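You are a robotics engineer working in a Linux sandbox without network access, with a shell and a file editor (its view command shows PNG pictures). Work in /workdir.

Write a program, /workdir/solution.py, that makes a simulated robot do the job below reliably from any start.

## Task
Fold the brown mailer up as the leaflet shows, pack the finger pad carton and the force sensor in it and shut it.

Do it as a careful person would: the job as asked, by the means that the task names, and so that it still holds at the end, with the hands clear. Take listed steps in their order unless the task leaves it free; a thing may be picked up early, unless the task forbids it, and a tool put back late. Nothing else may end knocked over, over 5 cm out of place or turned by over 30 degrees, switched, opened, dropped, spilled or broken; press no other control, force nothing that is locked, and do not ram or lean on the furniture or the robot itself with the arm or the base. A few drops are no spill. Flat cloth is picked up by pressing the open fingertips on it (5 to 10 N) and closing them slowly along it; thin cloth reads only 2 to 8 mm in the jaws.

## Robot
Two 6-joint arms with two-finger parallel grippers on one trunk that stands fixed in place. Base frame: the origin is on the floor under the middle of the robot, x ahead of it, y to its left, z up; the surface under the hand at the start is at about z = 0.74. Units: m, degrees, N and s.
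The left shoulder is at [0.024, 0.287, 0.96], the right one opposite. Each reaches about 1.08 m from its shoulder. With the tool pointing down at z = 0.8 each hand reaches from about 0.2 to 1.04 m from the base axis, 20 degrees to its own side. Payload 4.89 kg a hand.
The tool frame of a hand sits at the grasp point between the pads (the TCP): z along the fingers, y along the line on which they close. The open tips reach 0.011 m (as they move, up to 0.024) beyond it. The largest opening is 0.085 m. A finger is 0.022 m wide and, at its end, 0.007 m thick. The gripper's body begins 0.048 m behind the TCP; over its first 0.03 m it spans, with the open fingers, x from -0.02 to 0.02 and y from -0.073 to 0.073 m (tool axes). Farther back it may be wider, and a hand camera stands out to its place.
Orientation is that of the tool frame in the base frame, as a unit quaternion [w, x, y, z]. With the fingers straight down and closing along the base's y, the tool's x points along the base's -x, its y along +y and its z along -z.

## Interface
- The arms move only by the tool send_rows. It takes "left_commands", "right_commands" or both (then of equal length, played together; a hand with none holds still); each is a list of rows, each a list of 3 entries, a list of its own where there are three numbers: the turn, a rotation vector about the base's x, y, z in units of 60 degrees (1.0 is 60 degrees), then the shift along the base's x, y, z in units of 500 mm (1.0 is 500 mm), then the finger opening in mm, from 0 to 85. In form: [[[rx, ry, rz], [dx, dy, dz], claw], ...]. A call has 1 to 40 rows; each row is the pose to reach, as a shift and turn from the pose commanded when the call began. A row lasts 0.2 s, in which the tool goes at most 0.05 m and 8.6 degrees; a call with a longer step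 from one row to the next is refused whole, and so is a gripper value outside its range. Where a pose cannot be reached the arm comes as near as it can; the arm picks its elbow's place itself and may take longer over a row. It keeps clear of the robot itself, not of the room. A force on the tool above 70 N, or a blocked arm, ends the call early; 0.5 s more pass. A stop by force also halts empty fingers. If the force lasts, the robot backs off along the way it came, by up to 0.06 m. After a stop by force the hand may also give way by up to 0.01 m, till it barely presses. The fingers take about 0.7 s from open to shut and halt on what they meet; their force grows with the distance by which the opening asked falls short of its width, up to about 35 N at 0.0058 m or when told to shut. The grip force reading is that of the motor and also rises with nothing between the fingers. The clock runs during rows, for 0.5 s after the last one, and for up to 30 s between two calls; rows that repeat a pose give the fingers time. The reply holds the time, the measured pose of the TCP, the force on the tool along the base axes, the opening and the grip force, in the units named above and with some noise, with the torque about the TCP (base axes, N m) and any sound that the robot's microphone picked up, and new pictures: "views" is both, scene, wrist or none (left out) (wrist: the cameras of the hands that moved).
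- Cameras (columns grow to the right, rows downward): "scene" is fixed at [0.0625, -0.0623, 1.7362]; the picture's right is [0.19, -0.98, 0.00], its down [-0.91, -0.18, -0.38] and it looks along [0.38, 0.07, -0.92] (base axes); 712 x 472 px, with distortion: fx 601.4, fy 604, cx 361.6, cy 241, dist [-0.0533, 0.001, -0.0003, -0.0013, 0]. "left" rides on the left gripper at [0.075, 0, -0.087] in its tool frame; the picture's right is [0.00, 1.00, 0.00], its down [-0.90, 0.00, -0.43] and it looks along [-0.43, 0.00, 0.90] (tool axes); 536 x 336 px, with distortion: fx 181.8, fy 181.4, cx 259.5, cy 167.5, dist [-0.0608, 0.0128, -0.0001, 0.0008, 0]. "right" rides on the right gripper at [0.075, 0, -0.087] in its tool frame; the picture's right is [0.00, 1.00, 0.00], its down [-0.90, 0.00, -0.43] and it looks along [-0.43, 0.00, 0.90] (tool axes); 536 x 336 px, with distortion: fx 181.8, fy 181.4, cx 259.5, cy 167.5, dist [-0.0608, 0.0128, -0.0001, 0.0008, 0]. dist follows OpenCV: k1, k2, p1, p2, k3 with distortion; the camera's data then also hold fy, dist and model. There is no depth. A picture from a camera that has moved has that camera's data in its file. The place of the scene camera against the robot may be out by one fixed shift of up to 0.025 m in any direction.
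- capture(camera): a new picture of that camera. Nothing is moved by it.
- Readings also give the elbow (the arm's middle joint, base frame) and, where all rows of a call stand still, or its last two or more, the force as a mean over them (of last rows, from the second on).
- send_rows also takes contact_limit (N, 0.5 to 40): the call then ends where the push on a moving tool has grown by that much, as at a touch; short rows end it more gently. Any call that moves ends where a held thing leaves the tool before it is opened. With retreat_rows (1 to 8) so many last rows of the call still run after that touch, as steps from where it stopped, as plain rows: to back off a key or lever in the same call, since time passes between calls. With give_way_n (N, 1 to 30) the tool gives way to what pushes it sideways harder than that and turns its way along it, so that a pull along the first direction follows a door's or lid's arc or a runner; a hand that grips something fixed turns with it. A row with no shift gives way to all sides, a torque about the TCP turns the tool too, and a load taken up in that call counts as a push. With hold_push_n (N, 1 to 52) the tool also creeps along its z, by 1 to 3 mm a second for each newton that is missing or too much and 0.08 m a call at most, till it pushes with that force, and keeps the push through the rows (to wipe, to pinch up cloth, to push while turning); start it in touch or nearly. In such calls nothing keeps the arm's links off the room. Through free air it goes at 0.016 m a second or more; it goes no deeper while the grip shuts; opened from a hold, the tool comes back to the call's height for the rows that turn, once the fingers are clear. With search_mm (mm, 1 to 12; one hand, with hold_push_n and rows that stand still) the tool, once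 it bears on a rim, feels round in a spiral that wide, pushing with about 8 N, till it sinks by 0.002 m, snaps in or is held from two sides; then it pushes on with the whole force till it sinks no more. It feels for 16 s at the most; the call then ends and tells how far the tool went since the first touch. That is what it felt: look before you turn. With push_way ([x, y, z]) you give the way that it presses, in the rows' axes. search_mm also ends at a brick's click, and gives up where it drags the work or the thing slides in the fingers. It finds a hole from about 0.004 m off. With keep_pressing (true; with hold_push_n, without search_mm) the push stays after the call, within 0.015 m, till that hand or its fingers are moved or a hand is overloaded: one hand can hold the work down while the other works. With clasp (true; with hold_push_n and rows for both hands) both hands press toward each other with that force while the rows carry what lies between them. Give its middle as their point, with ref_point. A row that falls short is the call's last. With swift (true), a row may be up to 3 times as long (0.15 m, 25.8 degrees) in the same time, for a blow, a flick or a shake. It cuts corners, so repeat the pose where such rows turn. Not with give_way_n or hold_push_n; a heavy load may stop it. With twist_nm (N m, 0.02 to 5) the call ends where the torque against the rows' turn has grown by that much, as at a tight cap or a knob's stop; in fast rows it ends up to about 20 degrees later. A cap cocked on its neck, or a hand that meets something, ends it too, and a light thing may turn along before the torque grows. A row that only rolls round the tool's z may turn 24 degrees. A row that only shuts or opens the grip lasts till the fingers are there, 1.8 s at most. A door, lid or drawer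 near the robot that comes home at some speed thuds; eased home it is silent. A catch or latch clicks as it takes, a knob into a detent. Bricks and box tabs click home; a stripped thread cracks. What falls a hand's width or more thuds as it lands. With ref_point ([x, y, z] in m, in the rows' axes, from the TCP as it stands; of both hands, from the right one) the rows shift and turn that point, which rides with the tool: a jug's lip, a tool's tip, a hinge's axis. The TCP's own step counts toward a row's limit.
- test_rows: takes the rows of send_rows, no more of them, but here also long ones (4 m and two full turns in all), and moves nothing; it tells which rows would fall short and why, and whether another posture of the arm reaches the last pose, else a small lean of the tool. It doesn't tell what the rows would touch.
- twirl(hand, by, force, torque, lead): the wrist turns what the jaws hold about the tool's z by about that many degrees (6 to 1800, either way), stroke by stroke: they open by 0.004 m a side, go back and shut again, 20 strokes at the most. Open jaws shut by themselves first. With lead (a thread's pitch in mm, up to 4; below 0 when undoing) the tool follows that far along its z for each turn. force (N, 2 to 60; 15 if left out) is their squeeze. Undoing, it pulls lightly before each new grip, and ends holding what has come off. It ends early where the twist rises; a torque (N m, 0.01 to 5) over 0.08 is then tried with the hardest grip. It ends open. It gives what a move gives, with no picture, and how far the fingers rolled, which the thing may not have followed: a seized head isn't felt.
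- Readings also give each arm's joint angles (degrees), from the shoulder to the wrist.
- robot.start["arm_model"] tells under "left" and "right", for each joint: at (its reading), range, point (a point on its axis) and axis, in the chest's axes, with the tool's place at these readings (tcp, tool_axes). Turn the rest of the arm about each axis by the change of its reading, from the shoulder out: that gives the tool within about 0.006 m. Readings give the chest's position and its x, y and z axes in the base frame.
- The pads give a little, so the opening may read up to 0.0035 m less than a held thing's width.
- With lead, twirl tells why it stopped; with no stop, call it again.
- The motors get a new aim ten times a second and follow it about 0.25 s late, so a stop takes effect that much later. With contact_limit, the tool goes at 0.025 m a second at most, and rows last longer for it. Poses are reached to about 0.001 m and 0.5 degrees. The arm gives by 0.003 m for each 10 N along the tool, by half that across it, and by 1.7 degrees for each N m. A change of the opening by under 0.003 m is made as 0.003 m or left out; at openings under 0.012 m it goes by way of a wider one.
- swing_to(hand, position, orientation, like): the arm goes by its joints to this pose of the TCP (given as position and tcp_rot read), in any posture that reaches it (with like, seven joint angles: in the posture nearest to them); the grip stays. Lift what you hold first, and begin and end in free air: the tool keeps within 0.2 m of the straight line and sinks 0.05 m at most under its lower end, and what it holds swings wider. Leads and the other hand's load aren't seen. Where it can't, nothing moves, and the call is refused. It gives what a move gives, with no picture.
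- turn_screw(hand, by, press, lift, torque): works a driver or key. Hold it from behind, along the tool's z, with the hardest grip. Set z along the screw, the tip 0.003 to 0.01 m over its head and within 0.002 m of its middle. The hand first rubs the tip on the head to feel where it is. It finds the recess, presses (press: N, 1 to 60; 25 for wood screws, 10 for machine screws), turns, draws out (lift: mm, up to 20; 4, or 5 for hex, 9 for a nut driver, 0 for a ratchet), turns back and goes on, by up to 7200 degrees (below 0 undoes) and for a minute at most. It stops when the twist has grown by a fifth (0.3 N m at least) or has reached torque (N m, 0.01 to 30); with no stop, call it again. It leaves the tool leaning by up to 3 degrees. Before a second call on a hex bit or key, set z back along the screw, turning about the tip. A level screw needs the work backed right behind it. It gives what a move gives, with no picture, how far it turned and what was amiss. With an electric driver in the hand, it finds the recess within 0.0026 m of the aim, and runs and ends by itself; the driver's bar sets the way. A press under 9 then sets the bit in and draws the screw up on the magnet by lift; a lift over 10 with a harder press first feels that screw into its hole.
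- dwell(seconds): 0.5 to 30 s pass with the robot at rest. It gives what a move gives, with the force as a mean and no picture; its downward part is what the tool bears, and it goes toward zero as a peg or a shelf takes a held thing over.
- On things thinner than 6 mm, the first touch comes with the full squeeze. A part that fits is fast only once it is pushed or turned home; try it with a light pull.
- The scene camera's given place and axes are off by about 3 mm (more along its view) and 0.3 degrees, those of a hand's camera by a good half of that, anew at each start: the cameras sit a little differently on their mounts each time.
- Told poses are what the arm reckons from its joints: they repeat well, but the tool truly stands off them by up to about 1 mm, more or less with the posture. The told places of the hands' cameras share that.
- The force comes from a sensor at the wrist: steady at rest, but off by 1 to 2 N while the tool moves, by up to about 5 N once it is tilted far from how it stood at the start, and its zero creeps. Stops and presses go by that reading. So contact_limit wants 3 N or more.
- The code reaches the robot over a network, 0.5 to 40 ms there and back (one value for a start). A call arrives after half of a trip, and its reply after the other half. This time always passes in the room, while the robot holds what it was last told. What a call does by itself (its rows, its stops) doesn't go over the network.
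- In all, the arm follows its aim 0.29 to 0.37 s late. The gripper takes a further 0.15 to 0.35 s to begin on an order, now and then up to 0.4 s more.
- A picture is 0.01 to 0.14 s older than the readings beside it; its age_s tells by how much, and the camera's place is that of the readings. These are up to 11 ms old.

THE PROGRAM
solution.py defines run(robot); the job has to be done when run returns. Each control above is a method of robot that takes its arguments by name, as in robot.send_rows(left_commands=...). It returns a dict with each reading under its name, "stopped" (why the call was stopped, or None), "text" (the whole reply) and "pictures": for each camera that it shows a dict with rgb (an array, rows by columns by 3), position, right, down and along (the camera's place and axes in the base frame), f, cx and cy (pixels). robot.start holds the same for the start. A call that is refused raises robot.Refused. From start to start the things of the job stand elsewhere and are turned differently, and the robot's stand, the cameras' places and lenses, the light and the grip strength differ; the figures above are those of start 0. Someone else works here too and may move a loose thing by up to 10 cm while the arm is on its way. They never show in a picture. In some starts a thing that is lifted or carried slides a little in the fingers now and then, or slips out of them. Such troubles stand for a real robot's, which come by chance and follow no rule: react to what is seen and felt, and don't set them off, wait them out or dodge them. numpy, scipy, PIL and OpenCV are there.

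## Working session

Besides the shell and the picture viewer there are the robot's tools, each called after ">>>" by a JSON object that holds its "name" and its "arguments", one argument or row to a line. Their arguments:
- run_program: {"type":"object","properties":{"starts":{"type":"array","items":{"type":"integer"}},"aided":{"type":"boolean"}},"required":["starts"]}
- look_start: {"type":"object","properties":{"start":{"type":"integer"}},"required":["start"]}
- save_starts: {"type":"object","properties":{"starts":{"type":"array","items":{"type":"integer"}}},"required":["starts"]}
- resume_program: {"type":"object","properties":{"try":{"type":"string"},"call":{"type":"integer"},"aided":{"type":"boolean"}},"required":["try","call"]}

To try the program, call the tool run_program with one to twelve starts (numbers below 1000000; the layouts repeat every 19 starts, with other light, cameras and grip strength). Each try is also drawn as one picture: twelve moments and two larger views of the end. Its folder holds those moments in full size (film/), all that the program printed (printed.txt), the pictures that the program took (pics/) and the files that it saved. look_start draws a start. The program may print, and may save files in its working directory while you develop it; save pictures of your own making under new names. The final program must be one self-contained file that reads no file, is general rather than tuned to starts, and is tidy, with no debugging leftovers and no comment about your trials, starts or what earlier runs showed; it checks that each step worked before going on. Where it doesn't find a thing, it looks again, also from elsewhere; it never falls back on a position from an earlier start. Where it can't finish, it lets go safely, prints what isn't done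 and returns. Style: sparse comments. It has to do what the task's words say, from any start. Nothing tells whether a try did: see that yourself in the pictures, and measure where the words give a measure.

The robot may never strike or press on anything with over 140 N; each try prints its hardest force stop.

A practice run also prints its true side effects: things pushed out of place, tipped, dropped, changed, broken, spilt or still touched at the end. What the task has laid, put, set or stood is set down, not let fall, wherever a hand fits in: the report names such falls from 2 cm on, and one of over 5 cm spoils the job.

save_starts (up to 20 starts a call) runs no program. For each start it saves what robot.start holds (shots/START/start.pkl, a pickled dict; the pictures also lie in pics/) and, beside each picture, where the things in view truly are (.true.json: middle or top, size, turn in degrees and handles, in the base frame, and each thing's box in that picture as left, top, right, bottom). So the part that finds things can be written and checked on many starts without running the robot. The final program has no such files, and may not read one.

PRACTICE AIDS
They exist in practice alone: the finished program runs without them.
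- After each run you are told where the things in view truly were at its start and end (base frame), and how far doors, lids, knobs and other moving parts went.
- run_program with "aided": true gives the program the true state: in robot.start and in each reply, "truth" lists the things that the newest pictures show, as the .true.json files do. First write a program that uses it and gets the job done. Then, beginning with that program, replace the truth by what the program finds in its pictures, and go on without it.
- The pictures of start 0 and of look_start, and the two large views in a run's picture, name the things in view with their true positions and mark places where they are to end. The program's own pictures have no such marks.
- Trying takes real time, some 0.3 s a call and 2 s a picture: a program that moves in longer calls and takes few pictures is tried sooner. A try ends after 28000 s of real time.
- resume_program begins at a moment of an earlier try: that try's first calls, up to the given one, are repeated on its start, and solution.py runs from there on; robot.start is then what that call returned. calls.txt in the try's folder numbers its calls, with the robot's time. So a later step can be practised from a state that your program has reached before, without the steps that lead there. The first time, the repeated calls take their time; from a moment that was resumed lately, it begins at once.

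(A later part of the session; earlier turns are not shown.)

>>> {"name": "run_program", "arguments": {
  "starts": [21,45,27,28,30,12,32,33,15,35,18],
  "aided": true
}}

```text
start 21: the program ran to its end; ended at 713 s after 336 calls; force stops 0; side effects: none; picture: runs/057_start21/film.png
truly, at the start (base frame, m): brown mailer middle [0.443, 0.109, 0.741], turned -108.0 degrees; finger pad carton middle [0.451, -0.216, 0.749], turned -5.0 degrees; brown mailer inside top [0.447, 0.108, 0.743], turned -108.0 degrees; force sensor middle [0.448, 0.352, 0.749], turned -107.0 degrees; brown mailer left inner wall middle [0.504, 0.293, 0.741], turned to -0.0 degrees (shut 90.0, open 0.0); brown mailer right lid wing middle [0.557, -0.039, 0.741], turned to 0.0 degrees (shut 90.0, open 0.0); brown mailer left wall top middle [0.494, 0.261, 0.741], turned to -0.0 degrees (shut 90.0, open 0.0); brown mailer right back ear middle [0.481, -0.02, 0.741], turned to 0.0 degrees (shut 90.0, open 0.0); brown mailer left back ear middle [0.551, 0.19, 0.741], turned to 0.0 degrees (shut 90.0, open 0.0); brown mailer lid middle [0.59, 0.061, 0.741], turned to -0.0 degrees (shut 90.0, open 0.0); brown mailer left outer wall middle [0.483, 0.228, 0.741], turned to -0.0 degrees (shut 90.0, open 0.0); brown mailer left lid wing middle [0.622, 0.16, 0.741], turned to 0.0 degrees (shut 90.0, open 0.0); brown mailer tuck flap middle [0.659, 0.038, 0.741], turned to -0.0 degrees (shut 90.0, open 0.0); brown mailer back wall middle [0.518, 0.084, 0.741], turned to -0.0 degrees (shut 90.0, open 0.0); brown mailer right outer wall middle [0.404, -0.01, 0.741], turned to -0.0 degrees (shut 90.0, open 0.0); brown mailer right wall top middle [0.393, -0.043, 0.741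], turned to -0.0 degrees (shut 90.0, open 0.0)
truly, at the end (base frame, m): brown mailer right wall top middle [0.406, -0.096, 0.804], turned to 92.5 degrees (shut 90.0, open 0.0); brown mailer left wall top middle [0.42, 0.084, 0.804], turned to 94.1 degrees (shut 90.0, open 0.0); brown mailer right outer wall middle [0.405, -0.099, 0.773], turned to 89.6 degrees (shut 90.0, open 0.0); brown mailer left outer wall middle [0.42, 0.087, 0.773], turned to 89.6 degrees (shut 90.0, open 0.0); brown mailer right lid wing middle [0.408, -0.088, 0.78], turned to 90.4 degrees (shut 90.0, open 0.0); brown mailer right inner wall middle [0.406, -0.092, 0.774], turned to 86.8 degrees (shut 90.0, open 0.0); brown mailer left lid wing middle [0.422, 0.075, 0.78], turned to 91.4 degrees (shut 90.0, open 0.0); brown mailer left inner wall middle [0.42, 0.08, 0.773], turned to 85.2 degrees (shut 90.0, open 0.0); brown mailer lid middle [0.413, -0.006, 0.802], turned to 91.5 degrees (shut 90.0, open 0.0); brown mailer front wall middle [0.366, -0.002, 0.773], turned to 89.2 degrees (shut 90.0, open 0.0); brown mailer back wall middle [0.459, -0.01, 0.773], turned to 91.2 degrees (shut 90.0, open 0.0)
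truly, parts that move: brown mailer left inner wall turns from 90 (shut) to 0 (open) degrees: -0 at the start, -5.9 to 110.4 on the way, 85.2 at the end; brown mailer right lid wing turns from 90 (shut) to 0 (open) degrees: 0 at the start, 0 to 154.9 on the way, 90.4 at the end; brown mailer left wall top turns from 90 (shut) to 0 (open) degrees: -0 at the start, -5.5 to 94.2 on the way, 94.1 at the end; brown mailer right back ear turns from 90 (shut) to 0 (open) degrees: 0 at the start, -4.4 to 146.5 on the way, 89.4 at the end; brown mailer left back ear turns from 90 (shut) to 0 (open) degrees: 0 at the start, -4.4 to 145.6 on the way, 89.4 at the end; brown mailer lid turns from 90 (shut) to 0 (open) degrees: -0 at the start, -1.5 to 91.5 on the way, 91.5 at the end; brown mailer left outer wall turns from 90 (shut) to 0 (open) degrees: -0 at the start, -3.4 to 90.4 on the way, 89.6 at the end; brown mailer left lid wing turns from 90 (shut) to 0 (open) degrees: 0 at the start, -0.1 to 156.4 on the way, 91.4 at the end
The mailer is folded, packed and shut.

start 45: the program ran to its end; ended at 661 s after 307 calls; force stops 0; side effects: none; picture: runs/057_start45/film.png
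truly, at the start (base frame, m): brown mailer middle [0.472, 0.091, 0.741], turned -96.0 degrees; finger pad carton middle [0.645, -0.217, 0.749], turned 154.0 degrees; brown mailer inside top [0.476, 0.091, 0.743], turned -96.0 degrees; force sensor middle [0.596, 0.273, 0.749], turned 17.0 degrees; brown mailer right inner wall middle [0.451, -0.102, 0.741], turned to -0.0 degrees (shut 90.0, open 0.0); brown mailer right wall top middle [0.454, -0.068, 0.741], turned to -0.0 degrees (shut 90.0, open 0.0); brown mailer right back ear middle [0.536, -0.027, 0.741], turned to 0.0 degrees (shut 90.0, open 0.0); brown mailer left inner wall middle [0.493, 0.284, 0.741], turned to -0.0 degrees (shut 90.0, open 0.0); brown mailer right lid wing middle [0.613, -0.03, 0.741], turned to 0.0 degrees (shut 90.0, open 0.0); brown mailer right outer wall middle [0.458, -0.033, 0.741], turned to -0.0 degrees (shut 90.0, open 0.0); brown mailer left lid wing middle [0.636, 0.178, 0.741], turned to 0.0 degrees (shut 90.0, open 0.0); brown mailer left wall top middle [0.489, 0.25, 0.741], turned to -0.0 degrees (shut 90.0, open 0.0); brown mailer left back ear middle [0.56, 0.192, 0.741], turned to 0.0 degrees (shut 90.0, open 0.0); brown mailer left outer wall middle [0.485, 0.215, 0.741], turned to -0.0 degrees (shut 90.0, open 0.0); brown mailer right front ear middle [0.384, -0.01, 0.741], turned to -0.0 degrees (shut 90.0, open 0.0); pen pot middle [0.848, 0.63, 0.789], turned -90.0 degrees
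truly, at the end (base frame, m): brown mailer left wall top middle [0.416, 0.088, 0.804], turned to 94.0 degrees (shut 90.0, open 0.0); brown mailer right wall top middle [0.408, -0.092, 0.804], turned to 93.2 degrees (shut 90.0, open 0.0); brown mailer left outer wall middle [0.416, 0.091, 0.773], turned to 89.6 degrees (shut 90.0, open 0.0); brown mailer right outer wall middle [0.408, -0.095, 0.773], turned to 89.6 degrees (shut 90.0, open 0.0); brown mailer left lid wing middle [0.418, 0.079, 0.78], turned to 91.6 degrees (shut 90.0, open 0.0); brown mailer right lid wing middle [0.411, -0.084, 0.78], turned to 89.2 degrees (shut 90.0, open 0.0); brown mailer left inner wall middle [0.416, 0.084, 0.773], turned to 85.3 degrees (shut 90.0, open 0.0); brown mailer right inner wall middle [0.409, -0.088, 0.773], turned to 86.2 degrees (shut 90.0, open 0.0); brown mailer lid middle [0.412, -0.002, 0.802], turned to 91.5 degrees (shut 90.0, open 0.0); brown mailer tuck flap middle [0.368, 0.0, 0.772], turned to 88.1 degrees (shut 90.0, open 0.0); brown mailer front wall middle [0.365, 0.0, 0.773], turned to 89.2 degrees (shut 90.0, open 0.0); brown mailer back wall middle [0.458, -0.004, 0.773], turned to 91.2 degrees (shut 90.0, open 0.0)
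truly, parts that move: brown mailer right inner wall turns from 90 (shut) to 0 (open) degrees: -0 at the start, -0 to 110.7 on the way, 86.2 at the end; brown mailer right wall top turns from 90 (shut) to 0 (open) degrees: -0 at the start, -1.5 to 94.1 on the way, 93.2 at the end; brown mailer right back ear turns from 90 (shut) to 0 (open) degrees: 0 at the start, -4.4 to 147.6 on the way, 89.4 at the end; brown mailer left inner wall turns from 90 (shut) to 0 (open) degrees: -0 at the start, -4.2 to 110 on the way, 85.3 at the end; brown mailer right lid wing turns from 90 (shut) to 0 (open) degrees: 0 at the start, 0 to 159.9 on the way, 89.2 at the end; brown mailer right outer wall turns from 90 (shut) to 0 (open) degrees: -0 at the start, -0.5 to 90.4 on the way, 89.6 at the end; brown mailer left lid wing turns from 90 (shut) to 0 (open) degrees: 0 at the start, 0 to 156.7 on the way, 91.6 at the end; brown mailer left wall top turns from 90 (shut) to 0 (open) degrees: -0 at the start, -3.2 to 94.1 on the way, 94 at the end
The mailer is folded, packed and shut.

start 27: the program ran to its end; ended at 741 s after 359 calls; force stops 0; side effects: none; picture: runs/057_start27/film.png
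truly, at the start (base frame, m): brown mailer middle [0.497, -0.138, 0.741], turned -19.0 degrees; finger pad carton middle [0.406, -0.34, 0.749], turned -156.0 degrees; brown mailer inside top [0.498, -0.134, 0.743], turned -19.0 degrees; force sensor middle [0.468, 0.164, 0.749], turned 25.0 degrees; brown mailer tuck flap middle [0.572, 0.077, 0.741], turned to -0.0 degrees (shut 90.0, open 0.0); brown mailer lid middle [0.548, 0.008, 0.741], turned to -0.0 degrees (shut 90.0, open 0.0); brown mailer right front ear middle [0.576, -0.246, 0.741], turned to -0.0 degrees (shut 90.0, open 0.0); brown mailer right lid wing middle [0.646, -0.027, 0.741], turned to 0.0 degrees (shut 90.0, open 0.0); brown mailer left lid wing middle [0.448, 0.042, 0.741], turned to 0.0 degrees (shut 90.0, open 0.0); brown mailer right inner wall middle [0.68, -0.201, 0.741], turned to -0.0 degrees (shut 90.0, open 0.0); brown mailer right wall top middle [0.648, -0.19, 0.741], turned to -0.0 degrees (shut 90.0, open 0.0); brown mailer back wall middle [0.523, -0.064, 0.741], turned to -0.0 degrees (shut 90.0, open 0.0); brown mailer right outer wall middle [0.615, -0.179, 0.741], turned to -0.0 degrees (shut 90.0, open 0.0); brown mailer right back ear middle [0.626, -0.102, 0.741], turned to 0.0 degrees (shut 90.0, open 0.0); leaflet middle [0.887, -0.18, 0.873], turned -93.0 degrees; brown mailer left back ear middle [0.418, -0.029, 0.741], turned to 0.0 degrees (shut 90.0, open 0.0)
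truly, at the end (base frame, m): brown mailer right wall top middle [0.405, -0.09, 0.804], turned to 92.9 degrees (shut 90.0, open 0.0); brown mailer left wall top middle [0.409, 0.09, 0.804], turned to 93.6 degrees (shut 90.0, open 0.0); brown mailer right outer wall middle [0.405, -0.094, 0.773], turned to 89.6 degrees (shut 90.0, open 0.0); brown mailer left outer wall middle [0.409, 0.093, 0.773], turned to 89.6 degrees (shut 90.0, open 0.0); brown mailer right lid wing middle [0.407, -0.081, 0.78], turned to 92.0 degrees (shut 90.0, open 0.0); brown mailer right inner wall middle [0.405, -0.086, 0.774], turned to 86.4 degrees (shut 90.0, open 0.0); brown mailer left lid wing middle [0.411, 0.081, 0.78], turned to 91.0 degrees (shut 90.0, open 0.0); brown mailer left inner wall middle [0.409, 0.086, 0.773], turned to 85.7 degrees (shut 90.0, open 0.0); brown mailer lid middle [0.407, 0.0, 0.802], turned to 91.5 degrees (shut 90.0, open 0.0); brown mailer tuck flap middle [0.363, 0.001, 0.772], turned to 88.1 degrees (shut 90.0, open 0.0); brown mailer front wall middle [0.36, 0.001, 0.773], turned to 89.2 degrees (shut 90.0, open 0.0); brown mailer back wall middle [0.453, -0.001, 0.773], turned to 91.2 degrees (shut 90.0, open 0.0)
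truly, parts that move: brown mailer tuck flap turns from 90 (shut) to 0 (open) degrees: -0 at the start, -0 to 106.7 on the way, 88.1 at the end; brown mailer lid turns from 90 (shut) to 0 (open) degrees: -0 at the start, -0.6 to 91.5 on the way, 91.5 at the end; brown mailer right front ear turns from 90 (shut) to 0 (open) degrees: -0 at the start, -6.6 to 158.7 on the way, 89.4 at the end; brown mailer right lid wing turns from 90 (shut) to 0 (open) degrees: 0 at the start, 0 to 156.7 on the way, 92 at the end; brown mailer left lid wing turns from 90 (shut) to 0 (open) degrees: 0 at the start, -0.3 to 155.7 on the way, 91 at the end; brown mailer right inner wall turns from 90 (shut) to 0 (open) degrees: -0 at the start, -0.4 to 102.5 on the way, 86.4 at the end; brown mailer right wall top turns from 90 (shut) to 0 (open) degrees: -0 at the start, -1.5 to 97 on the way, 92.9 at the end; brown mailer back wall turns from 90 (shut) to 0 (open) degrees: -0 at the start, -0.9 to 137.8 on the way, 91.2 at the end
The mailer is folded, packed and shut.

start 28: the program ran to its end; ended at 756 s after 350 calls; force stops 0; side effects: none; picture: runs/057_start28/film.png
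truly, at the start (base frame, m): brown mailer middle [0.482, -0.079, 0.741], turned -77.0 degrees; finger pad carton middle [0.653, -0.235, 0.749], turned -155.0 degrees; brown mailer inside top [0.485, -0.078, 0.743], turned -77.0 degrees; force sensor middle [0.59, 0.217, 0.749], turned -120.0 degrees; brown mailer right inner wall middle [0.524, -0.268, 0.741], turned to -0.0 degrees (shut 90.0, open 0.0); brown mailer right wall top middle [0.516, -0.235, 0.741], turned to -0.0 degrees (shut 90.0, open 0.0); brown mailer right back ear middle [0.58, -0.17, 0.741], turned to 0.0 degrees (shut 90.0, open 0.0); brown mailer right outer wall middle [0.509, -0.201, 0.741], turned to -0.0 degrees (shut 90.0, open 0.0); brown mailer right lid wing middle [0.654, -0.148, 0.741], turned to 0.0 degrees (shut 90.0, open 0.0); brown mailer left lid wing middle [0.609, 0.057, 0.741], turned to 0.0 degrees (shut 90.0, open 0.0); brown mailer left back ear middle [0.532, 0.045, 0.741], turned to 0.0 degrees (shut 90.0, open 0.0); brown mailer right front ear middle [0.431, -0.203, 0.741], turned to -0.0 degrees (shut 90.0, open 0.0); brown mailer left inner wall middle [0.439, 0.111, 0.741], turned to -0.0 degrees (shut 90.0, open 0.0); brown mailer left wall top middle [0.447, 0.077, 0.741], turned to -0.0 degrees (shut 90.0, open 0.0); brown mailer tuck flap middle [0.703, -0.029, 0.741], turned to -0.0 degrees (shut 90.0, open 0.0); brown mailer left outer wall middle [0.454, 0.043, 0.741], turned to -0.0 degrees (shut 90.0, open 0.0)
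truly, at the end (base frame, m): brown mailer middle [0.41, -0.01, 0.741], turned -91.0 degrees; brown mailer left wall top middle [0.412, 0.08, 0.804], turned to 94.1 degrees (shut 90.0, open 0.0); brown mailer right wall top middle [0.408, -0.1, 0.804], turned to 93.7 degrees (shut 90.0, open 0.0); brown mailer left outer wall middle [0.412, 0.084, 0.773], turned to 89.6 degrees (shut 90.0, open 0.0); brown mailer right outer wall middle [0.408, -0.103, 0.773], turned to 89.6 degrees (shut 90.0, open 0.0); brown mailer left lid wing middle [0.414, 0.071, 0.78], turned to 92.4 degrees (shut 90.0, open 0.0); brown mailer right lid wing middle [0.41, -0.091, 0.78], turned to 91.3 degrees (shut 90.0, open 0.0); brown mailer left inner wall middle [0.412, 0.077, 0.773], turned to 85.2 degrees (shut 90.0, open 0.0); brown mailer right inner wall middle [0.408, -0.096, 0.773], turned to 85.7 degrees (shut 90.0, open 0.0); brown mailer lid middle [0.41, -0.01, 0.802], turned to 91.5 degrees (shut 90.0, open 0.0); brown mailer front wall middle [0.363, -0.009, 0.773], turned to 89.2 degrees (shut 90.0, open 0.0); brown mailer back wall middle [0.456, -0.011, 0.773], turned to 91.2 degrees (shut 90.0, open 0.0)
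truly, parts that move: brown mailer right inner wall turns from 90 (shut) to 0 (open) degrees: -0 at the start, -0 to 110.4 on the way, 85.7 at the end; brown mailer right wall top turns from 90 (shut) to 0 (open) degrees: -0 at the start, -1.3 to 94.1 on the way, 93.7 at the end; brown mailer right back ear turns from 90 (shut) to 0 (open) degrees: 0 at the start, -4.4 to 147.4 on the way, 89.4 at the end; brown mailer right outer wall turns from 90 (shut) to 0 (open) degrees: -0 at the start, -0.7 to 90.4 on the way, 89.6 at the end; brown mailer right lid wing turns from 90 (shut) to 0 (open) degrees: 0 at the start, 0 to 155.5 on the way, 91.3 at the end; brown mailer left lid wing turns from 90 (shut) to 0 (open) degrees: 0 at the start, 0 to 157.7 on the way, 92.4 at the end; brown mailer left back ear turns from 90 (shut) to 0 (open) degrees: 0 at the start, -4.4 to 147.6 on the way, 89.4 at the end; brown mailer right front ear turns from 90 (shut) to 0 (open) degrees: -0 at the start, -6.3 to 156.7 on the way, 89.4 at the end
[97] STUCK fold_ear left back stopped in row 24 (left hand): the force on the tool changed by as much as was asked
[97] STUCK fold_ears left stopped in row 24 (left hand): the force on the tool changed by as much as was asked
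[328] STUCK shut_lid  the lid stands at 85 degrees
The mailer is folded, packed and shut.

start 30: the program ran to its end; ended at 707 s after 355 calls; force stops 0; side effects: none; picture: runs/057_start30/film.png
truly, at the start (base frame, m): brown mailer middle [0.531, -0.105, 0.741], turned -11.0 degrees; finger pad carton middle [0.483, -0.358, 0.749], turned -108.0 degrees; brown mailer inside top [0.532, -0.101, 0.743], turned -11.0 degrees; force sensor middle [0.519, 0.28, 0.749], turned -84.0 degrees; brown mailer tuck flap middle [0.574, 0.118, 0.741], turned to -0.0 degrees (shut 90.0, open 0.0); brown mailer right lid wing middle [0.663, 0.026, 0.741], turned to 0.0 degrees (shut 90.0, open 0.0); brown mailer lid middle [0.56, 0.046, 0.741], turned to -0.0 degrees (shut 90.0, open 0.0); brown mailer right front ear middle [0.625, -0.201, 0.741], turned to -0.0 degrees (shut 90.0, open 0.0); brown mailer front wall middle [0.516, -0.182, 0.741], turned to 0.0 degrees (shut 90.0, open 0.0); brown mailer left lid wing middle [0.457, 0.065, 0.741], turned to 0.0 degrees (shut 90.0, open 0.0); brown mailer right back ear middle [0.654, -0.051, 0.741], turned to 0.0 degrees (shut 90.0, open 0.0); brown mailer right outer wall middle [0.654, -0.129, 0.741], turned to -0.0 degrees (shut 90.0, open 0.0); brown mailer back wall middle [0.546, -0.029, 0.741], turned to -0.0 degrees (shut 90.0, open 0.0); brown mailer right wall top middle [0.688, -0.136, 0.741], turned to -0.0 degrees (shut 90.0, open 0.0); brown mailer right inner wall middle [0.721, -0.142, 0.741], turned to -0.0 degrees (shut 90.0, open 0.0); brown mailer left front ear middle [0.408, -0.159, 0.741], turned to -0.0 degrees (shut 90.0, open 0.0)
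truly, at the end (base frame, m): brown mailer left wall top middle [0.433, 0.088, 0.804], turned to 94.2 degrees (shut 90.0, open 0.0); brown mailer right wall top middle [0.429, -0.093, 0.804], turned to 92.9 degrees (shut 90.0, open 0.0); brown mailer left outer wall middle [0.433, 0.091, 0.773], turned to 89.6 degrees (shut 90.0, open 0.0); brown mailer right outer wall middle [0.429, -0.096, 0.773], turned to 89.6 degrees (shut 90.0, open 0.0); brown mailer left lid wing middle [0.435, 0.079, 0.78], turned to 91.9 degrees (shut 90.0, open 0.0); brown mailer right lid wing middle [0.431, -0.084, 0.78], turned to 90.5 degrees (shut 90.0, open 0.0); brown mailer left inner wall middle [0.433, 0.084, 0.773], turned to 85.2 degrees (shut 90.0, open 0.0); brown mailer right inner wall middle [0.429, -0.089, 0.774], turned to 86.4 degrees (shut 90.0, open 0.0); brown mailer lid middle [0.431, -0.002, 0.802], turned to 91.5 degrees (shut 90.0, open 0.0); brown mailer front wall middle [0.384, -0.001, 0.773], turned to 89.2 degrees (shut 90.0, open 0.0); brown mailer back wall middle [0.477, -0.004, 0.773], turned to 91.2 degrees (shut 90.0, open 0.0)
truly, parts that move: brown mailer tuck flap turns from 90 (shut) to 0 (open) degrees: -0 at the start, -0 to 110.5 on the way, 88.1 at the end; brown mailer right lid wing turns from 90 (shut) to 0 (open) degrees: 0 at the start, 0 to 157.4 on the way, 90.5 at the end; brown mailer lid turns from 90 (shut) to 0 (open) degrees: -0 at the start, -1.7 to 91.5 on the way, 91.5 at the end; brown mailer right front ear turns from 90 (shut) to 0 (open) degrees: -0 at the start, -6 to 157.2 on the way, 89.4 at the end; brown mailer front wall turns from 90 (shut) to 0 (open) degrees: 0 at the start, 0 to 139 on the way, 89.2 at the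 end; brown mailer left lid wing turns from 90 (shut) to 0 (open) degrees: 0 at the start, 0 to 157.9 on the way, 91.9 at the end; brown mailer right back ear turns from 90 (shut) to 0 (open) degrees: 0 at the start, -4.2 to 145.7 on the way, 89.4 at the end; brown mailer right outer wall turns from 90 (shut) to 0 (open) degrees: -0 at the start, -0.8 to 90.4 on the way, 89.6 at the end
The mailer is folded, packed and shut.

start 12: the program ran to its end; ended at 670 s after 323 calls; force stops 0; side effects: none; picture: runs/057_start12/film.png
truly, at the start (base frame, m): brown mailer middle [0.544, -0.073, 0.741], turned -63.0 degrees; finger pad carton middle [0.476, -0.302, 0.749], turned -92.0 degrees; brown mailer inside top [0.548, -0.071, 0.743], turned -63.0 degrees; force sensor middle [0.63, 0.203, 0.749], turned 157.0 degrees; brown mailer left back ear middle [0.562, 0.06, 0.741], turned to 0.0 degrees (shut 90.0, open 0.0); brown mailer right front ear middle [0.527, -0.206, 0.741], turned to -0.0 degrees (shut 90.0, open 0.0); brown mailer left inner wall middle [0.456, 0.1, 0.741], turned to -0.0 degrees (shut 90.0, open 0.0); brown mailer left wall top middle [0.471, 0.069, 0.741], turned to -0.0 degrees (shut 90.0, open 0.0); brown mailer left lid wing middle [0.633, 0.091, 0.741], turned to 0.0 degrees (shut 90.0, open 0.0); brown mailer left outer wall middle [0.487, 0.038, 0.741], turned to -0.0 degrees (shut 90.0, open 0.0); brown mailer right inner wall middle [0.633, -0.245, 0.741], turned to -0.0 degrees (shut 90.0, open 0.0); brown mailer right wall top middle [0.617, -0.215, 0.741], turned to -0.0 degrees (shut 90.0, open 0.0); brown mailer right outer wall middle [0.601, -0.184, 0.741], turned to -0.0 degrees (shut 90.0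, open 0.0); brown mailer back wall middle [0.614, -0.037, 0.741], turned to -0.0 degrees (shut 90.0, open 0.0); brown mailer left front ear middle [0.426, -0.01, 0.741], turned to -0.0 degrees (shut 90.0, open 0.0); brown mailer lid middle [0.682, -0.002, 0.741], turned to -0.0 degrees (shut 90.0, open 0.0)
truly, at the end (base frame, m): brown mailer left wall top middle [0.473, 0.086, 0.804], turned to 94.3 degrees (shut 90.0, open 0.0); brown mailer right wall top middle [0.456, -0.093, 0.804], turned to 92.6 degrees (shut 90.0, open 0.0); brown mailer left outer wall middle [0.473, 0.09, 0.773], turned to 89.6 degrees (shut 90.0, open 0.0); brown mailer right outer wall middle [0.456, -0.097, 0.773], turned to 89.6 degrees (shut 90.0, open 0.0); brown mailer left lid wing middle [0.474, 0.077, 0.78], turned to 92.1 degrees (shut 90.0, open 0.0); brown mailer right lid wing middle [0.459, -0.085, 0.78], turned to 90.2 degrees (shut 90.0, open 0.0); brown mailer left inner wall middle [0.473, 0.083, 0.773], turned to 85.0 degrees (shut 90.0, open 0.0); brown mailer right inner wall middle [0.457, -0.089, 0.774], turned to 86.8 degrees (shut 90.0, open 0.0); brown mailer lid middle [0.465, -0.003, 0.802], turned to 91.5 degrees (shut 90.0, open 0.0); brown mailer front wall middle [0.418, 0.001, 0.773], turned to 89.2 degrees (shut 90.0, open 0.0); brown mailer back wall middle [0.51, -0.008, 0.773], turned to 91.2 degrees (shut 90.0, open 0.0)
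truly, parts that move: brown mailer left back ear turns from 90 (shut) to 0 (open) degrees: 0 at the start, -4.3 to 146 on the way, 89.4 at the end; brown mailer right front ear turns from 90 (shut) to 0 (open) degrees: -0 at the start, -5.8 to 156.5 on the way, 89.4 at the end; brown mailer left inner wall turns from 90 (shut) to 0 (open) degrees: -0 at the start, -4.9 to 110.1 on the way, 85 at the end; brown mailer left wall top turns from 90 (shut) to 0 (open) degrees: -0 at the start, -4.5 to 94.6 on the way, 94.3 at the end; brown mailer left lid wing turns from 90 (shut) to 0 (open) degrees: 0 at the start, -0.4 to 157.2 on the way, 92.1 at the end; brown mailer left outer wall turns from 90 (shut) to 0 (open) degrees: -0 at the start, -3.5 to 90.4 on the way, 89.6 at the end; brown mailer right inner wall turns from 90 (shut) to 0 (open) degrees: -0 at the start, -0 to 110.6 on the way, 86.8 at the end; brown mailer right wall top turns from 90 (shut) to 0 (open) degrees: -0 at the start, -1.5 to 94.1 on the way, 92.6 at the end
The mailer is folded, packed and shut.

start 32: the program ran to its end; ended at 718 s after 341 calls; force stops 0; side effects: none; picture: runs/057_start32/film.png
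truly, at the start (base frame, m): brown mailer middle [0.534, -0.009, 0.741], turned 118.0 degrees; finger pad carton middle [0.42, -0.347, 0.749], turned -6.0 degrees; brown mailer inside top [0.53, -0.011, 0.743], turned 118.0 degrees; force sensor middle [0.428, 0.228, 0.749], turned -7.0 degrees; brown mailer right front ear middle [0.548, 0.124, 0.741], turned to -0.0 degrees (shut 90.0, open 0.0); brown mailer right inner wall middle [0.441, 0.161, 0.741], turned to -0.0 degrees (shut 90.0, open 0.0); brown mailer right wall top middle [0.458, 0.131, 0.741], turned to -0.0 degrees (shut 90.0, open 0.0); brown mailer left inner wall middle [0.626, -0.18, 0.741], turned to -0.0 degrees (shut 90.0, open 0.0); brown mailer left back ear middle [0.519, -0.142, 0.741], turned to 0.0 degrees (shut 90.0, open 0.0); brown mailer right outer wall middle [0.474, 0.101, 0.741], turned to -0.0 degrees (shut 90.0, open 0.0); brown mailer left lid wing middle [0.448, -0.174, 0.741], turned to 0.0 degrees (shut 90.0, open 0.0); brown mailer left wall top middle [0.609, -0.15, 0.741], turned to -0.0 degrees (shut 90.0, open 0.0); brown mailer left outer wall middle [0.593, -0.119, 0.741], turned to -0.0 degrees (shut 90.0, open 0.0); brown mailer right back ear middle [0.414, 0.051, 0.741], turned to 0.0 degrees (shut 90.0, open 0.0); brown mailer front wall middle [0.602, 0.028, 0.741], turned to 0.0 degrees (shut 90.0, open 0.0); brown mailer left front ear middle [0.653, -0.07, 0.741], turned to -0.0 degrees (shut 90.0, open 0.0)
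truly, at the end (base frame, m): brown mailer left wall top middle [0.414, 0.087, 0.804], turned to 94.0 degrees (shut 90.0, open 0.0); brown mailer right wall top middle [0.411, -0.093, 0.804], turned to 93.1 degrees (shut 90.0, open 0.0); brown mailer left outer wall middle [0.414, 0.091, 0.773], turned to 89.6 degrees (shut 90.0, open 0.0); brown mailer right outer wall middle [0.411, -0.096, 0.773], turned to 89.6 degrees (shut 90.0, open 0.0); brown mailer left lid wing middle [0.416, 0.079, 0.78], turned to 90.6 degrees (shut 90.0, open 0.0); brown mailer left inner wall middle [0.414, 0.083, 0.773], turned to 85.3 degrees (shut 90.0, open 0.0); brown mailer right lid wing middle [0.413, -0.085, 0.78], turned to 90.6 degrees (shut 90.0, open 0.0); brown mailer right inner wall middle [0.411, -0.089, 0.773], turned to 86.2 degrees (shut 90.0, open 0.0); brown mailer lid middle [0.413, -0.003, 0.802], turned to 91.5 degrees (shut 90.0, open 0.0); brown mailer front wall middle [0.366, -0.002, 0.773], turned to 89.2 degrees (shut 90.0, open 0.0); brown mailer back wall middle [0.458, -0.004, 0.773], turned to 91.2 degrees (shut 90.0, open 0.0)
truly, parts that move: brown mailer right front ear turns from 90 (shut) to 0 (open) degrees: -0 at the start, -6.1 to 156.9 on the way, 89.4 at the end; brown mailer right inner wall turns from 90 (shut) to 0 (open) degrees: -0 at the start, -0 to 109.1 on the way, 86.2 at the end; brown mailer right wall top turns from 90 (shut) to 0 (open) degrees: -0 at the start, -1.5 to 94.1 on the way, 93.1 at the end; brown mailer left inner wall turns from 90 (shut) to 0 (open) degrees: -0 at the start, -4.2 to 109.4 on the way, 85.3 at the end; brown mailer left back ear turns from 90 (shut) to 0 (open) degrees: 0 at the start, -4.5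 to 147.8 on the way, 89.4 at the end; brown mailer right outer wall turns from 90 (shut) to 0 (open) degrees: -0 at the start, -0.7 to 90.4 on the way, 89.6 at the end; brown mailer left lid wing turns from 90 (shut) to 0 (open) degrees: 0 at the start, 0 to 156.6 on the way, 90.6 at the end; brown mailer left wall top turns from 90 (shut) to 0 (open) degrees: -0 at the start, -3.8 to 94.2 on the way, 94 at the end
The mailer is folded, packed and shut.

start 33: the program ran to its end; ended at 810 s after 386 calls; force stops 0; side effects: none; picture: runs/057_start33/film.png
truly, at the start (base frame, m): brown mailer middle [0.385, -0.097, 0.741], turned -98.0 degrees; finger pad carton middle [0.488, -0.315, 0.749], turned -12.0 degrees; brown mailer inside top [0.389, -0.097, 0.743], turned -98.0 degrees; force sensor middle [0.512, 0.139, 0.749], turned -30.0 degrees; leaflet middle [0.79, -0.082, 0.873], turned -96.0 degrees; brown mailer left lid wing middle [0.552, -0.013, 0.741], turned to 0.0 degrees (shut 90.0, open 0.0); brown mailer right inner wall middle [0.359, -0.289, 0.741], turned to -0.0 degrees (shut 90.0, open 0.0); brown mailer right lid wing middle [0.524, -0.221, 0.741], turned to 0.0 degrees (shut 90.0, open 0.0); brown mailer right back ear middle [0.446, -0.216, 0.741], turned to 0.0 degrees (shut 90.0, open 0.0); brown mailer right wall top middle [0.364, -0.255, 0.741], turned to -0.0 degrees (shut 90.0, open 0.0); brown mailer left back ear middle [0.476, 0.002, 0.741], turned to 0.0 degrees (shut 90.0, open 0.0); brown mailer right outer wall middle [0.369, -0.22, 0.741], turned to -0.0 degrees (shut 90.0, open 0.0); brown mailer left inner wall middle [0.411, 0.095, 0.741], turned to -0.0 degrees (shut 90.0, open 0.0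); brown mailer left wall top middle [0.407, 0.062, 0.741], turned to -0.0 degrees (shut 90.0, open 0.0); brown mailer tuck flap middle [0.61, -0.127, 0.741], turned to -0.0 degrees (shut 90.0, open 0.0); brown mailer left outer wall middle [0.402, 0.027, 0.741], turned to -0.0 degrees (shut 90.0, open 0.0)
truly, at the end (base frame, m): brown mailer right wall top middle [0.402, -0.098, 0.804], turned to 93.6 degrees (shut 90.0, open 0.0); brown mailer left wall top middle [0.413, 0.082, 0.804], turned to 93.5 degrees (shut 90.0, open 0.0); brown mailer right outer wall middle [0.402, -0.101, 0.773], turned to 89.6 degrees (shut 90.0, open 0.0); brown mailer left outer wall middle [0.413, 0.085, 0.773], turned to 89.6 degrees (shut 90.0, open 0.0); brown mailer right lid wing middle [0.405, -0.089, 0.78], turned to 91.6 degrees (shut 90.0, open 0.0); brown mailer right inner wall middle [0.402, -0.094, 0.773], turned to 85.8 degrees (shut 90.0, open 0.0); brown mailer left lid wing middle [0.414, 0.073, 0.78], turned to 91.6 degrees (shut 90.0, open 0.0); brown mailer left inner wall middle [0.412, 0.078, 0.773], turned to 85.8 degrees (shut 90.0, open 0.0); brown mailer lid middle [0.408, -0.008, 0.802], turned to 91.5 degrees (shut 90.0, open 0.0); brown mailer tuck flap middle [0.364, -0.005, 0.772], turned to 88.1 degrees (shut 90.0, open 0.0); brown mailer front wall middle [0.361, -0.005, 0.773], turned to 89.2 degrees (shut 90.0, open 0.0); brown mailer back wall middle [0.453, -0.011, 0.773], turned to 91.2 degrees (shut 90.0, open 0.0); leaflet middle [0.79, -0.082, 0.873], turned -96.0 degrees
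truly, parts that move: brown mailer left lid wing turns from 90 (shut) to 0 (open) degrees: 0 at the start, 0 to 156 on the way, 91.6 at the end; brown mailer right inner wall turns from 90 (shut) to 0 (open) degrees: -0 at the start, -0 to 109.7 on the way, 85.8 at the end; brown mailer right lid wing turns from 90 (shut) to 0 (open) degrees: 0 at the start, 0 to 155.9 on the way, 91.6 at the end; brown mailer right back ear turns from 90 (shut) to 0 (open) degrees: 0 at the start, -4.3 to 145 on the way, 89.4 at the end; brown mailer right wall top turns from 90 (shut) to 0 (open) degrees: -0 at the start, -1.4 to 96.6 on the way, 93.6 at the end; brown mailer left back ear turns from 90 (shut) to 0 (open) degrees: 0 at the start, -4.3 to 147.7 on the way, 89.4 at the end; brown mailer right outer wall turns from 90 (shut) to 0 (open) degrees: -0 at the start, -0.7 to 90.5 on the way, 89.6 at the end; brown mailer left inner wall turns from 90 (shut) to 0 (open) degrees: -0 at the start, -6 to 110.1 on the way, 85.8 at the end
[62] STUCK fold_front  the right hand missed the card
[154] STUCK fold_ear left back stopped in row 24 (left hand): the force on the tool changed by as much as was asked
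[154] STUCK fold_ears left stopped in row 24 (left hand): the force on the tool changed by as much as was asked
The mailer is folded, packed and shut.

start 15: the program ran to its end; ended at 699 s after 336 calls; force stops 0; side effects: none; picture: runs/057_start15/film.png
truly, at the start (base frame, m): brown mailer middle [0.517, 0.167, 0.741], turned -112.0 degrees; finger pad carton middle [0.588, -0.102, 0.749], turned -30.0 degrees; brown mailer inside top [0.52, 0.166, 0.743], turned -112.0 degrees; force sensor middle [0.558, 0.434, 0.749], turned -85.0 degrees; brown mailer right lid wing middle [0.621, 0.013, 0.741], turned to 0.0 degrees (shut 90.0, open 0.0); brown mailer right back ear middle [0.547, 0.036, 0.741], turned to 0.0 degrees (shut 90.0, open 0.0); brown mailer right inner wall middle [0.445, -0.013, 0.741], turned to -0.0 degrees (shut 90.0, open 0.0); brown mailer right wall top middle [0.458, 0.019, 0.741], turned to -0.0 degrees (shut 90.0, open 0.0); brown mailer right outer wall middle [0.47, 0.051, 0.741], turned to -0.0 degrees (shut 90.0, open 0.0); brown mailer left front ear middle [0.487, 0.298, 0.741], turned to -0.0 degrees (shut 90.0, open 0.0); brown mailer left inner wall middle [0.588, 0.347, 0.741], turned to -0.0 degrees (shut 90.0, open 0.0); brown mailer left wall top middle [0.576, 0.316, 0.741], turned to -0.0 degrees (shut 90.0, open 0.0); brown mailer left outer wall middle [0.563, 0.283, 0.741], turned to -0.0 degrees (shut 90.0, open 0.0); brown mailer lid middle [0.66, 0.11, 0.741], turned to -0.0 degrees (shut 90.0, open 0.0); brown mailer back wall middle [0.589, 0.138, 0.741], turned to -0.0 degrees (shut 90.0, open 0.0); brown mailer right front ear middle [0.405, 0.093, 0.741], turned to -0.0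 degrees (shut 90.0, open 0.0)
truly, at the end (base frame, m): brown mailer right wall top middle [0.422, -0.091, 0.804], turned to 93.2 degrees (shut 90.0, open 0.0); brown mailer left wall top middle [0.415, 0.089, 0.804], turned to 94.0 degrees (shut 90.0, open 0.0); brown mailer right outer wall middle [0.422, -0.095, 0.773], turned to 89.6 degrees (shut 90.0, open 0.0); brown mailer left outer wall middle [0.415, 0.092, 0.773], turned to 89.6 degrees (shut 90.0, open 0.0); brown mailer right lid wing middle [0.424, -0.083, 0.78], turned to 90.8 degrees (shut 90.0, open 0.0); brown mailer right inner wall middle [0.422, -0.088, 0.773], turned to 86.2 degrees (shut 90.0, open 0.0); brown mailer left lid wing middle [0.417, 0.08, 0.78], turned to 92.8 degrees (shut 90.0, open 0.0); brown mailer left inner wall middle [0.415, 0.085, 0.773], turned to 85.3 degrees (shut 90.0, open 0.0); brown mailer lid middle [0.419, -0.001, 0.802], turned to 91.5 degrees (shut 90.0, open 0.0); brown mailer front wall middle [0.371, -0.003, 0.773], turned to 89.2 degrees (shut 90.0, open 0.0); brown mailer back wall middle [0.464, 0.0, 0.773], turned to 91.2 degrees (shut 90.0, open 0.0)
truly, parts that move: brown mailer right lid wing turns from 90 (shut) to 0 (open) degrees: 0 at the start, 0 to 155.5 on the way, 90.8 at the end; brown mailer right back ear turns from 90 (shut) to 0 (open) degrees: 0 at the start, -4.1 to 145 on the way, 89.4 at the end; brown mailer right inner wall turns from 90 (shut) to 0 (open) degrees: -0 at the start, -0 to 110.3 on the way, 86.2 at the end; brown mailer right wall top turns from 90 (shut) to 0 (open) degrees: -0 at the start, -1.4 to 94.2 on the way, 93.2 at the end; brown mailer right outer wall turns from 90 (shut) to 0 (open) degrees: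 -0 at the start, -0.5 to 90.5 on the way, 89.6 at the end; brown mailer left front ear turns from 90 (shut) to 0 (open) degrees: -0 at the start, -6.5 to 155.1 on the way, 89.4 at the end; brown mailer left inner wall turns from 90 (shut) to 0 (open) degrees: -0 at the start, -3.3 to 109.6 on the way, 85.3 at the end; brown mailer left wall top turns from 90 (shut) to 0 (open) degrees: -0 at the start, -2.4 to 94.1 on the way, 94 at the end
The mailer is folded, packed and shut.

start 35: the program ran to its end; ended at 698 s after 341 calls; force stops 0; side effects: none; picture: runs/057_start35/film.png
truly, at the start (base frame, m): brown mailer middle [0.418, -0.078, 0.741], turned -128.0 degrees; finger pad carton middle [0.437, -0.372, 0.749], turned -172.0 degrees; brown mailer inside top [0.421, -0.08, 0.743], turned -128.0 degrees; force sensor middle [0.524, 0.235, 0.749], turned 82.0 degrees; brown mailer left inner wall middle [0.537, 0.076, 0.741], turned to -0.0 degrees (shut 90.0, open 0.0); brown mailer left wall top middle [0.516, 0.049, 0.741], turned to -0.0 degrees (shut 90.0, open 0.0); brown mailer left outer wall middle [0.495, 0.021, 0.741], turned to -0.0 degrees (shut 90.0, open 0.0); brown mailer left front ear middle [0.425, 0.056, 0.741], turned to -0.0 degrees (shut 90.0, open 0.0); brown mailer left back ear middle [0.546, -0.037, 0.741], turned to 0.0 degrees (shut 90.0, open 0.0); leaflet middle [0.795, -0.009, 0.873], turned -87.0 degrees; brown mailer right lid wing middle [0.476, -0.254, 0.741], turned to 0.0 degrees (shut 90.0, open 0.0); brown mailer tuck flap middle [0.598, -0.217, 0.741], turned to -0.0 degrees (shut 90.0, open 0.0); brown mailer front wall middle [0.357, -0.03, 0.741], turned to 0.0 degrees (shut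 90.0, open 0.0); brown mailer left lid wing middle [0.604, -0.089, 0.741], turned to 0.0 degrees (shut 90.0, open 0.0); brown mailer back wall middle [0.48, -0.125, 0.741], turned to -0.0 degrees (shut 90.0, open 0.0); brown mailer lid middle [0.541, -0.172, 0.741], turned to -0.0 degrees (shut 90.0, open 0.0)
truly, at the end (base frame, m): brown mailer right wall top middle [0.411, -0.09, 0.804], turned to 93.0 degrees (shut 90.0, open 0.0); brown mailer left wall top middle [0.413, 0.09, 0.804], turned to 94.1 degrees (shut 90.0, open 0.0); brown mailer right outer wall middle [0.411, -0.093, 0.773], turned to 89.6 degrees (shut 90.0, open 0.0); brown mailer left outer wall middle [0.413, 0.094, 0.773], turned to 89.6 degrees (shut 90.0, open 0.0); brown mailer right lid wing middle [0.413, -0.081, 0.78], turned to 91.4 degrees (shut 90.0, open 0.0); brown mailer left lid wing middle [0.415, 0.082, 0.78], turned to 91.6 degrees (shut 90.0, open 0.0); brown mailer right inner wall middle [0.411, -0.086, 0.774], turned to 86.4 degrees (shut 90.0, open 0.0); brown mailer left inner wall middle [0.413, 0.087, 0.773], turned to 85.2 degrees (shut 90.0, open 0.0); brown mailer lid middle [0.412, 0.0, 0.802], turned to 91.5 degrees (shut 90.0, open 0.0); brown mailer tuck flap middle [0.368, 0.001, 0.772], turned to 88.1 degrees (shut 90.0, open 0.0); brown mailer front wall middle [0.365, 0.001, 0.773], turned to 89.2 degrees (shut 90.0, open 0.0); brown mailer back wall middle [0.458, 0.0, 0.773], turned to 91.2 degrees (shut 90.0, open 0.0)
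truly, parts that move: brown mailer left inner wall turns from 90 (shut) to 0 (open) degrees: -0 at the start, -5.5 to 109.2 on the way, 85.2 at the end; brown mailer left wall top turns from 90 (shut) to 0 (open) degrees: -0 at the start, -5.1 to 98 on the way, 94.1 at the end; brown mailer left outer wall turns from 90 (shut) to 0 (open) degrees: -0 at the start, -3.3 to 90.4 on the way, 89.6 at the end; brown mailer left front ear turns from 90 (shut) to 0 (open) degrees: -0 at the start, -6.3 to 155.7 on the way, 89.4 at the end; brown mailer left back ear turns from 90 (shut) to 0 (open) degrees: 0 at the start, -1.1 to 148 on the way, 89.4 at the end; brown mailer right lid wing turns from 90 (shut) to 0 (open) degrees: 0 at the start, 0 to 156.3 on the way, 91.4 at the end; brown mailer tuck flap turns from 90 (shut) to 0 (open) degrees: -0 at the start, -0 to 107.3 on the way, 88.1 at the end; brown mailer front wall turns from 90 (shut) to 0 (open) degrees: 0 at the start, 0 to 139.2 on the way, 89.2 at the end
The mailer is folded, packed and shut.

start 18: the program ran to its end; ended at 668 s after 308 calls; force stops 0; side effects: none; picture: runs/057_start18/film.png
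truly, at the start (base frame, m): brown mailer middle [0.543, -0.007, 0.741], turned -134.0 degrees; finger pad carton middle [0.59, -0.306, 0.749], turned 15.0 degrees; brown mailer inside top [0.546, -0.009, 0.743], turned -134.0 degrees; force sensor middle [0.545, 0.309, 0.749], turned -125.0 degrees; brown mailer right lid wing middle [0.58, -0.189, 0.741], turned to 0.0 degrees (shut 90.0, open 0.0); brown mailer left front ear middle [0.565, 0.126, 0.741], turned to -0.0 degrees (shut 90.0, open 0.0); brown mailer left inner wall middle [0.678, 0.132, 0.741], turned to -0.0 degrees (shut 90.0, open 0.0); brown mailer tuck flap middle [0.706, -0.165, 0.741], turned to -0.0 degrees (shut 90.0, open 0.0); brown mailer left wall top middle [0.654, 0.108, 0.741], turned to -0.0 degrees (shut 90.0, open 0.0); brown mailer right back ear middle [0.521, -0.139, 0.741], turned to 0.0 degrees (shut 90.0, open 0.0); brown mailer lid middle [0.654, -0.114, 0.741], turned to -0.0 degrees (shut 90.0, open 0.0); brown mailer left outer wall middle [0.63, 0.083, 0.741], turned to -0.0 degrees (shut 90.0, open 0.0); brown mailer back wall middle [0.599, -0.061, 0.741], turned to -0.0 degrees (shut 90.0, open 0.0); brown mailer right wall top middle [0.431, -0.121, 0.741], turned to -0.0 degrees (shut 90.0, open 0.0); brown mailer right inner wall middle [0.408, -0.146, 0.741], turned to -0.0 degrees (shut 90.0, open 0.0); brown mailer right outer wall middle [0.456, -0.096, 0.741], turned to -0.0 degrees (shut 90.0, open 0.0)
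truly, at the end (base frame, m): brown mailer right wall top middle [0.469, -0.095, 0.804], turned to 93.4 degrees (shut 90.0, open 0.0); brown mailer left wall top middle [0.472, 0.085, 0.804], turned to 94.2 degrees (shut 90.0, open 0.0); brown mailer right outer wall middle [0.469, -0.099, 0.773], turned to 89.6 degrees (shut 90.0, open 0.0); brown mailer left outer wall middle [0.472, 0.088, 0.773], turned to 89.6 degrees (shut 90.0, open 0.0); brown mailer right lid wing middle [0.471, -0.087, 0.78], turned to 91.4 degrees (shut 90.0, open 0.0); brown mailer right inner wall middle [0.469, -0.092, 0.773], turned to 86.0 degrees (shut 90.0, open 0.0); brown mailer left lid wing middle [0.474, 0.076, 0.78], turned to 91.7 degrees (shut 90.0, open 0.0); brown mailer left inner wall middle [0.472, 0.081, 0.773], turned to 85.1 degrees (shut 90.0, open 0.0); brown mailer lid middle [0.471, -0.005, 0.802], turned to 91.5 degrees (shut 90.0, open 0.0); brown mailer front wall middle [0.424, -0.004, 0.773], turned to 89.2 degrees (shut 90.0, open 0.0); brown mailer back wall middle [0.516, -0.006, 0.773], turned to 91.2 degrees (shut 90.0, open 0.0)
truly, parts that move: brown mailer right lid wing turns from 90 (shut) to 0 (open) degrees: 0 at the start, 0 to 156.5 on the way, 91.4 at the end; brown mailer left front ear turns from 90 (shut) to 0 (open) degrees: -0 at the start, -5.1 to 157.8 on the way, 89.4 at the end; brown mailer left inner wall turns from 90 (shut) to 0 (open) degrees: -0 at the start, -4.4 to 110.1 on the way, 85.1 at the end; brown mailer tuck flap turns from 90 (shut) to 0 (open) degrees: -0 at the start, -0 to 107 on the way, 88.1 at the end; brown mailer left wall top turns from 90 (shut) to 0 (open) degrees: -0 at the start, -4 to 98.2 on the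 way, 94.2 at the end; brown mailer right back ear turns from 90 (shut) to 0 (open) degrees: 0 at the start, -4.3 to 147.1 on the way, 89.4 at the end; brown mailer lid turns from 90 (shut) to 0 (open) degrees: -0 at the start, -1.7 to 91.5 on the way, 91.5 at the end; brown mailer left outer wall turns from 90 (shut) to 0 (open) degrees: -0 at the start, -2.9 to 90.4 on the way, 89.6 at the end
The mailer is folded, packed and shut.
```

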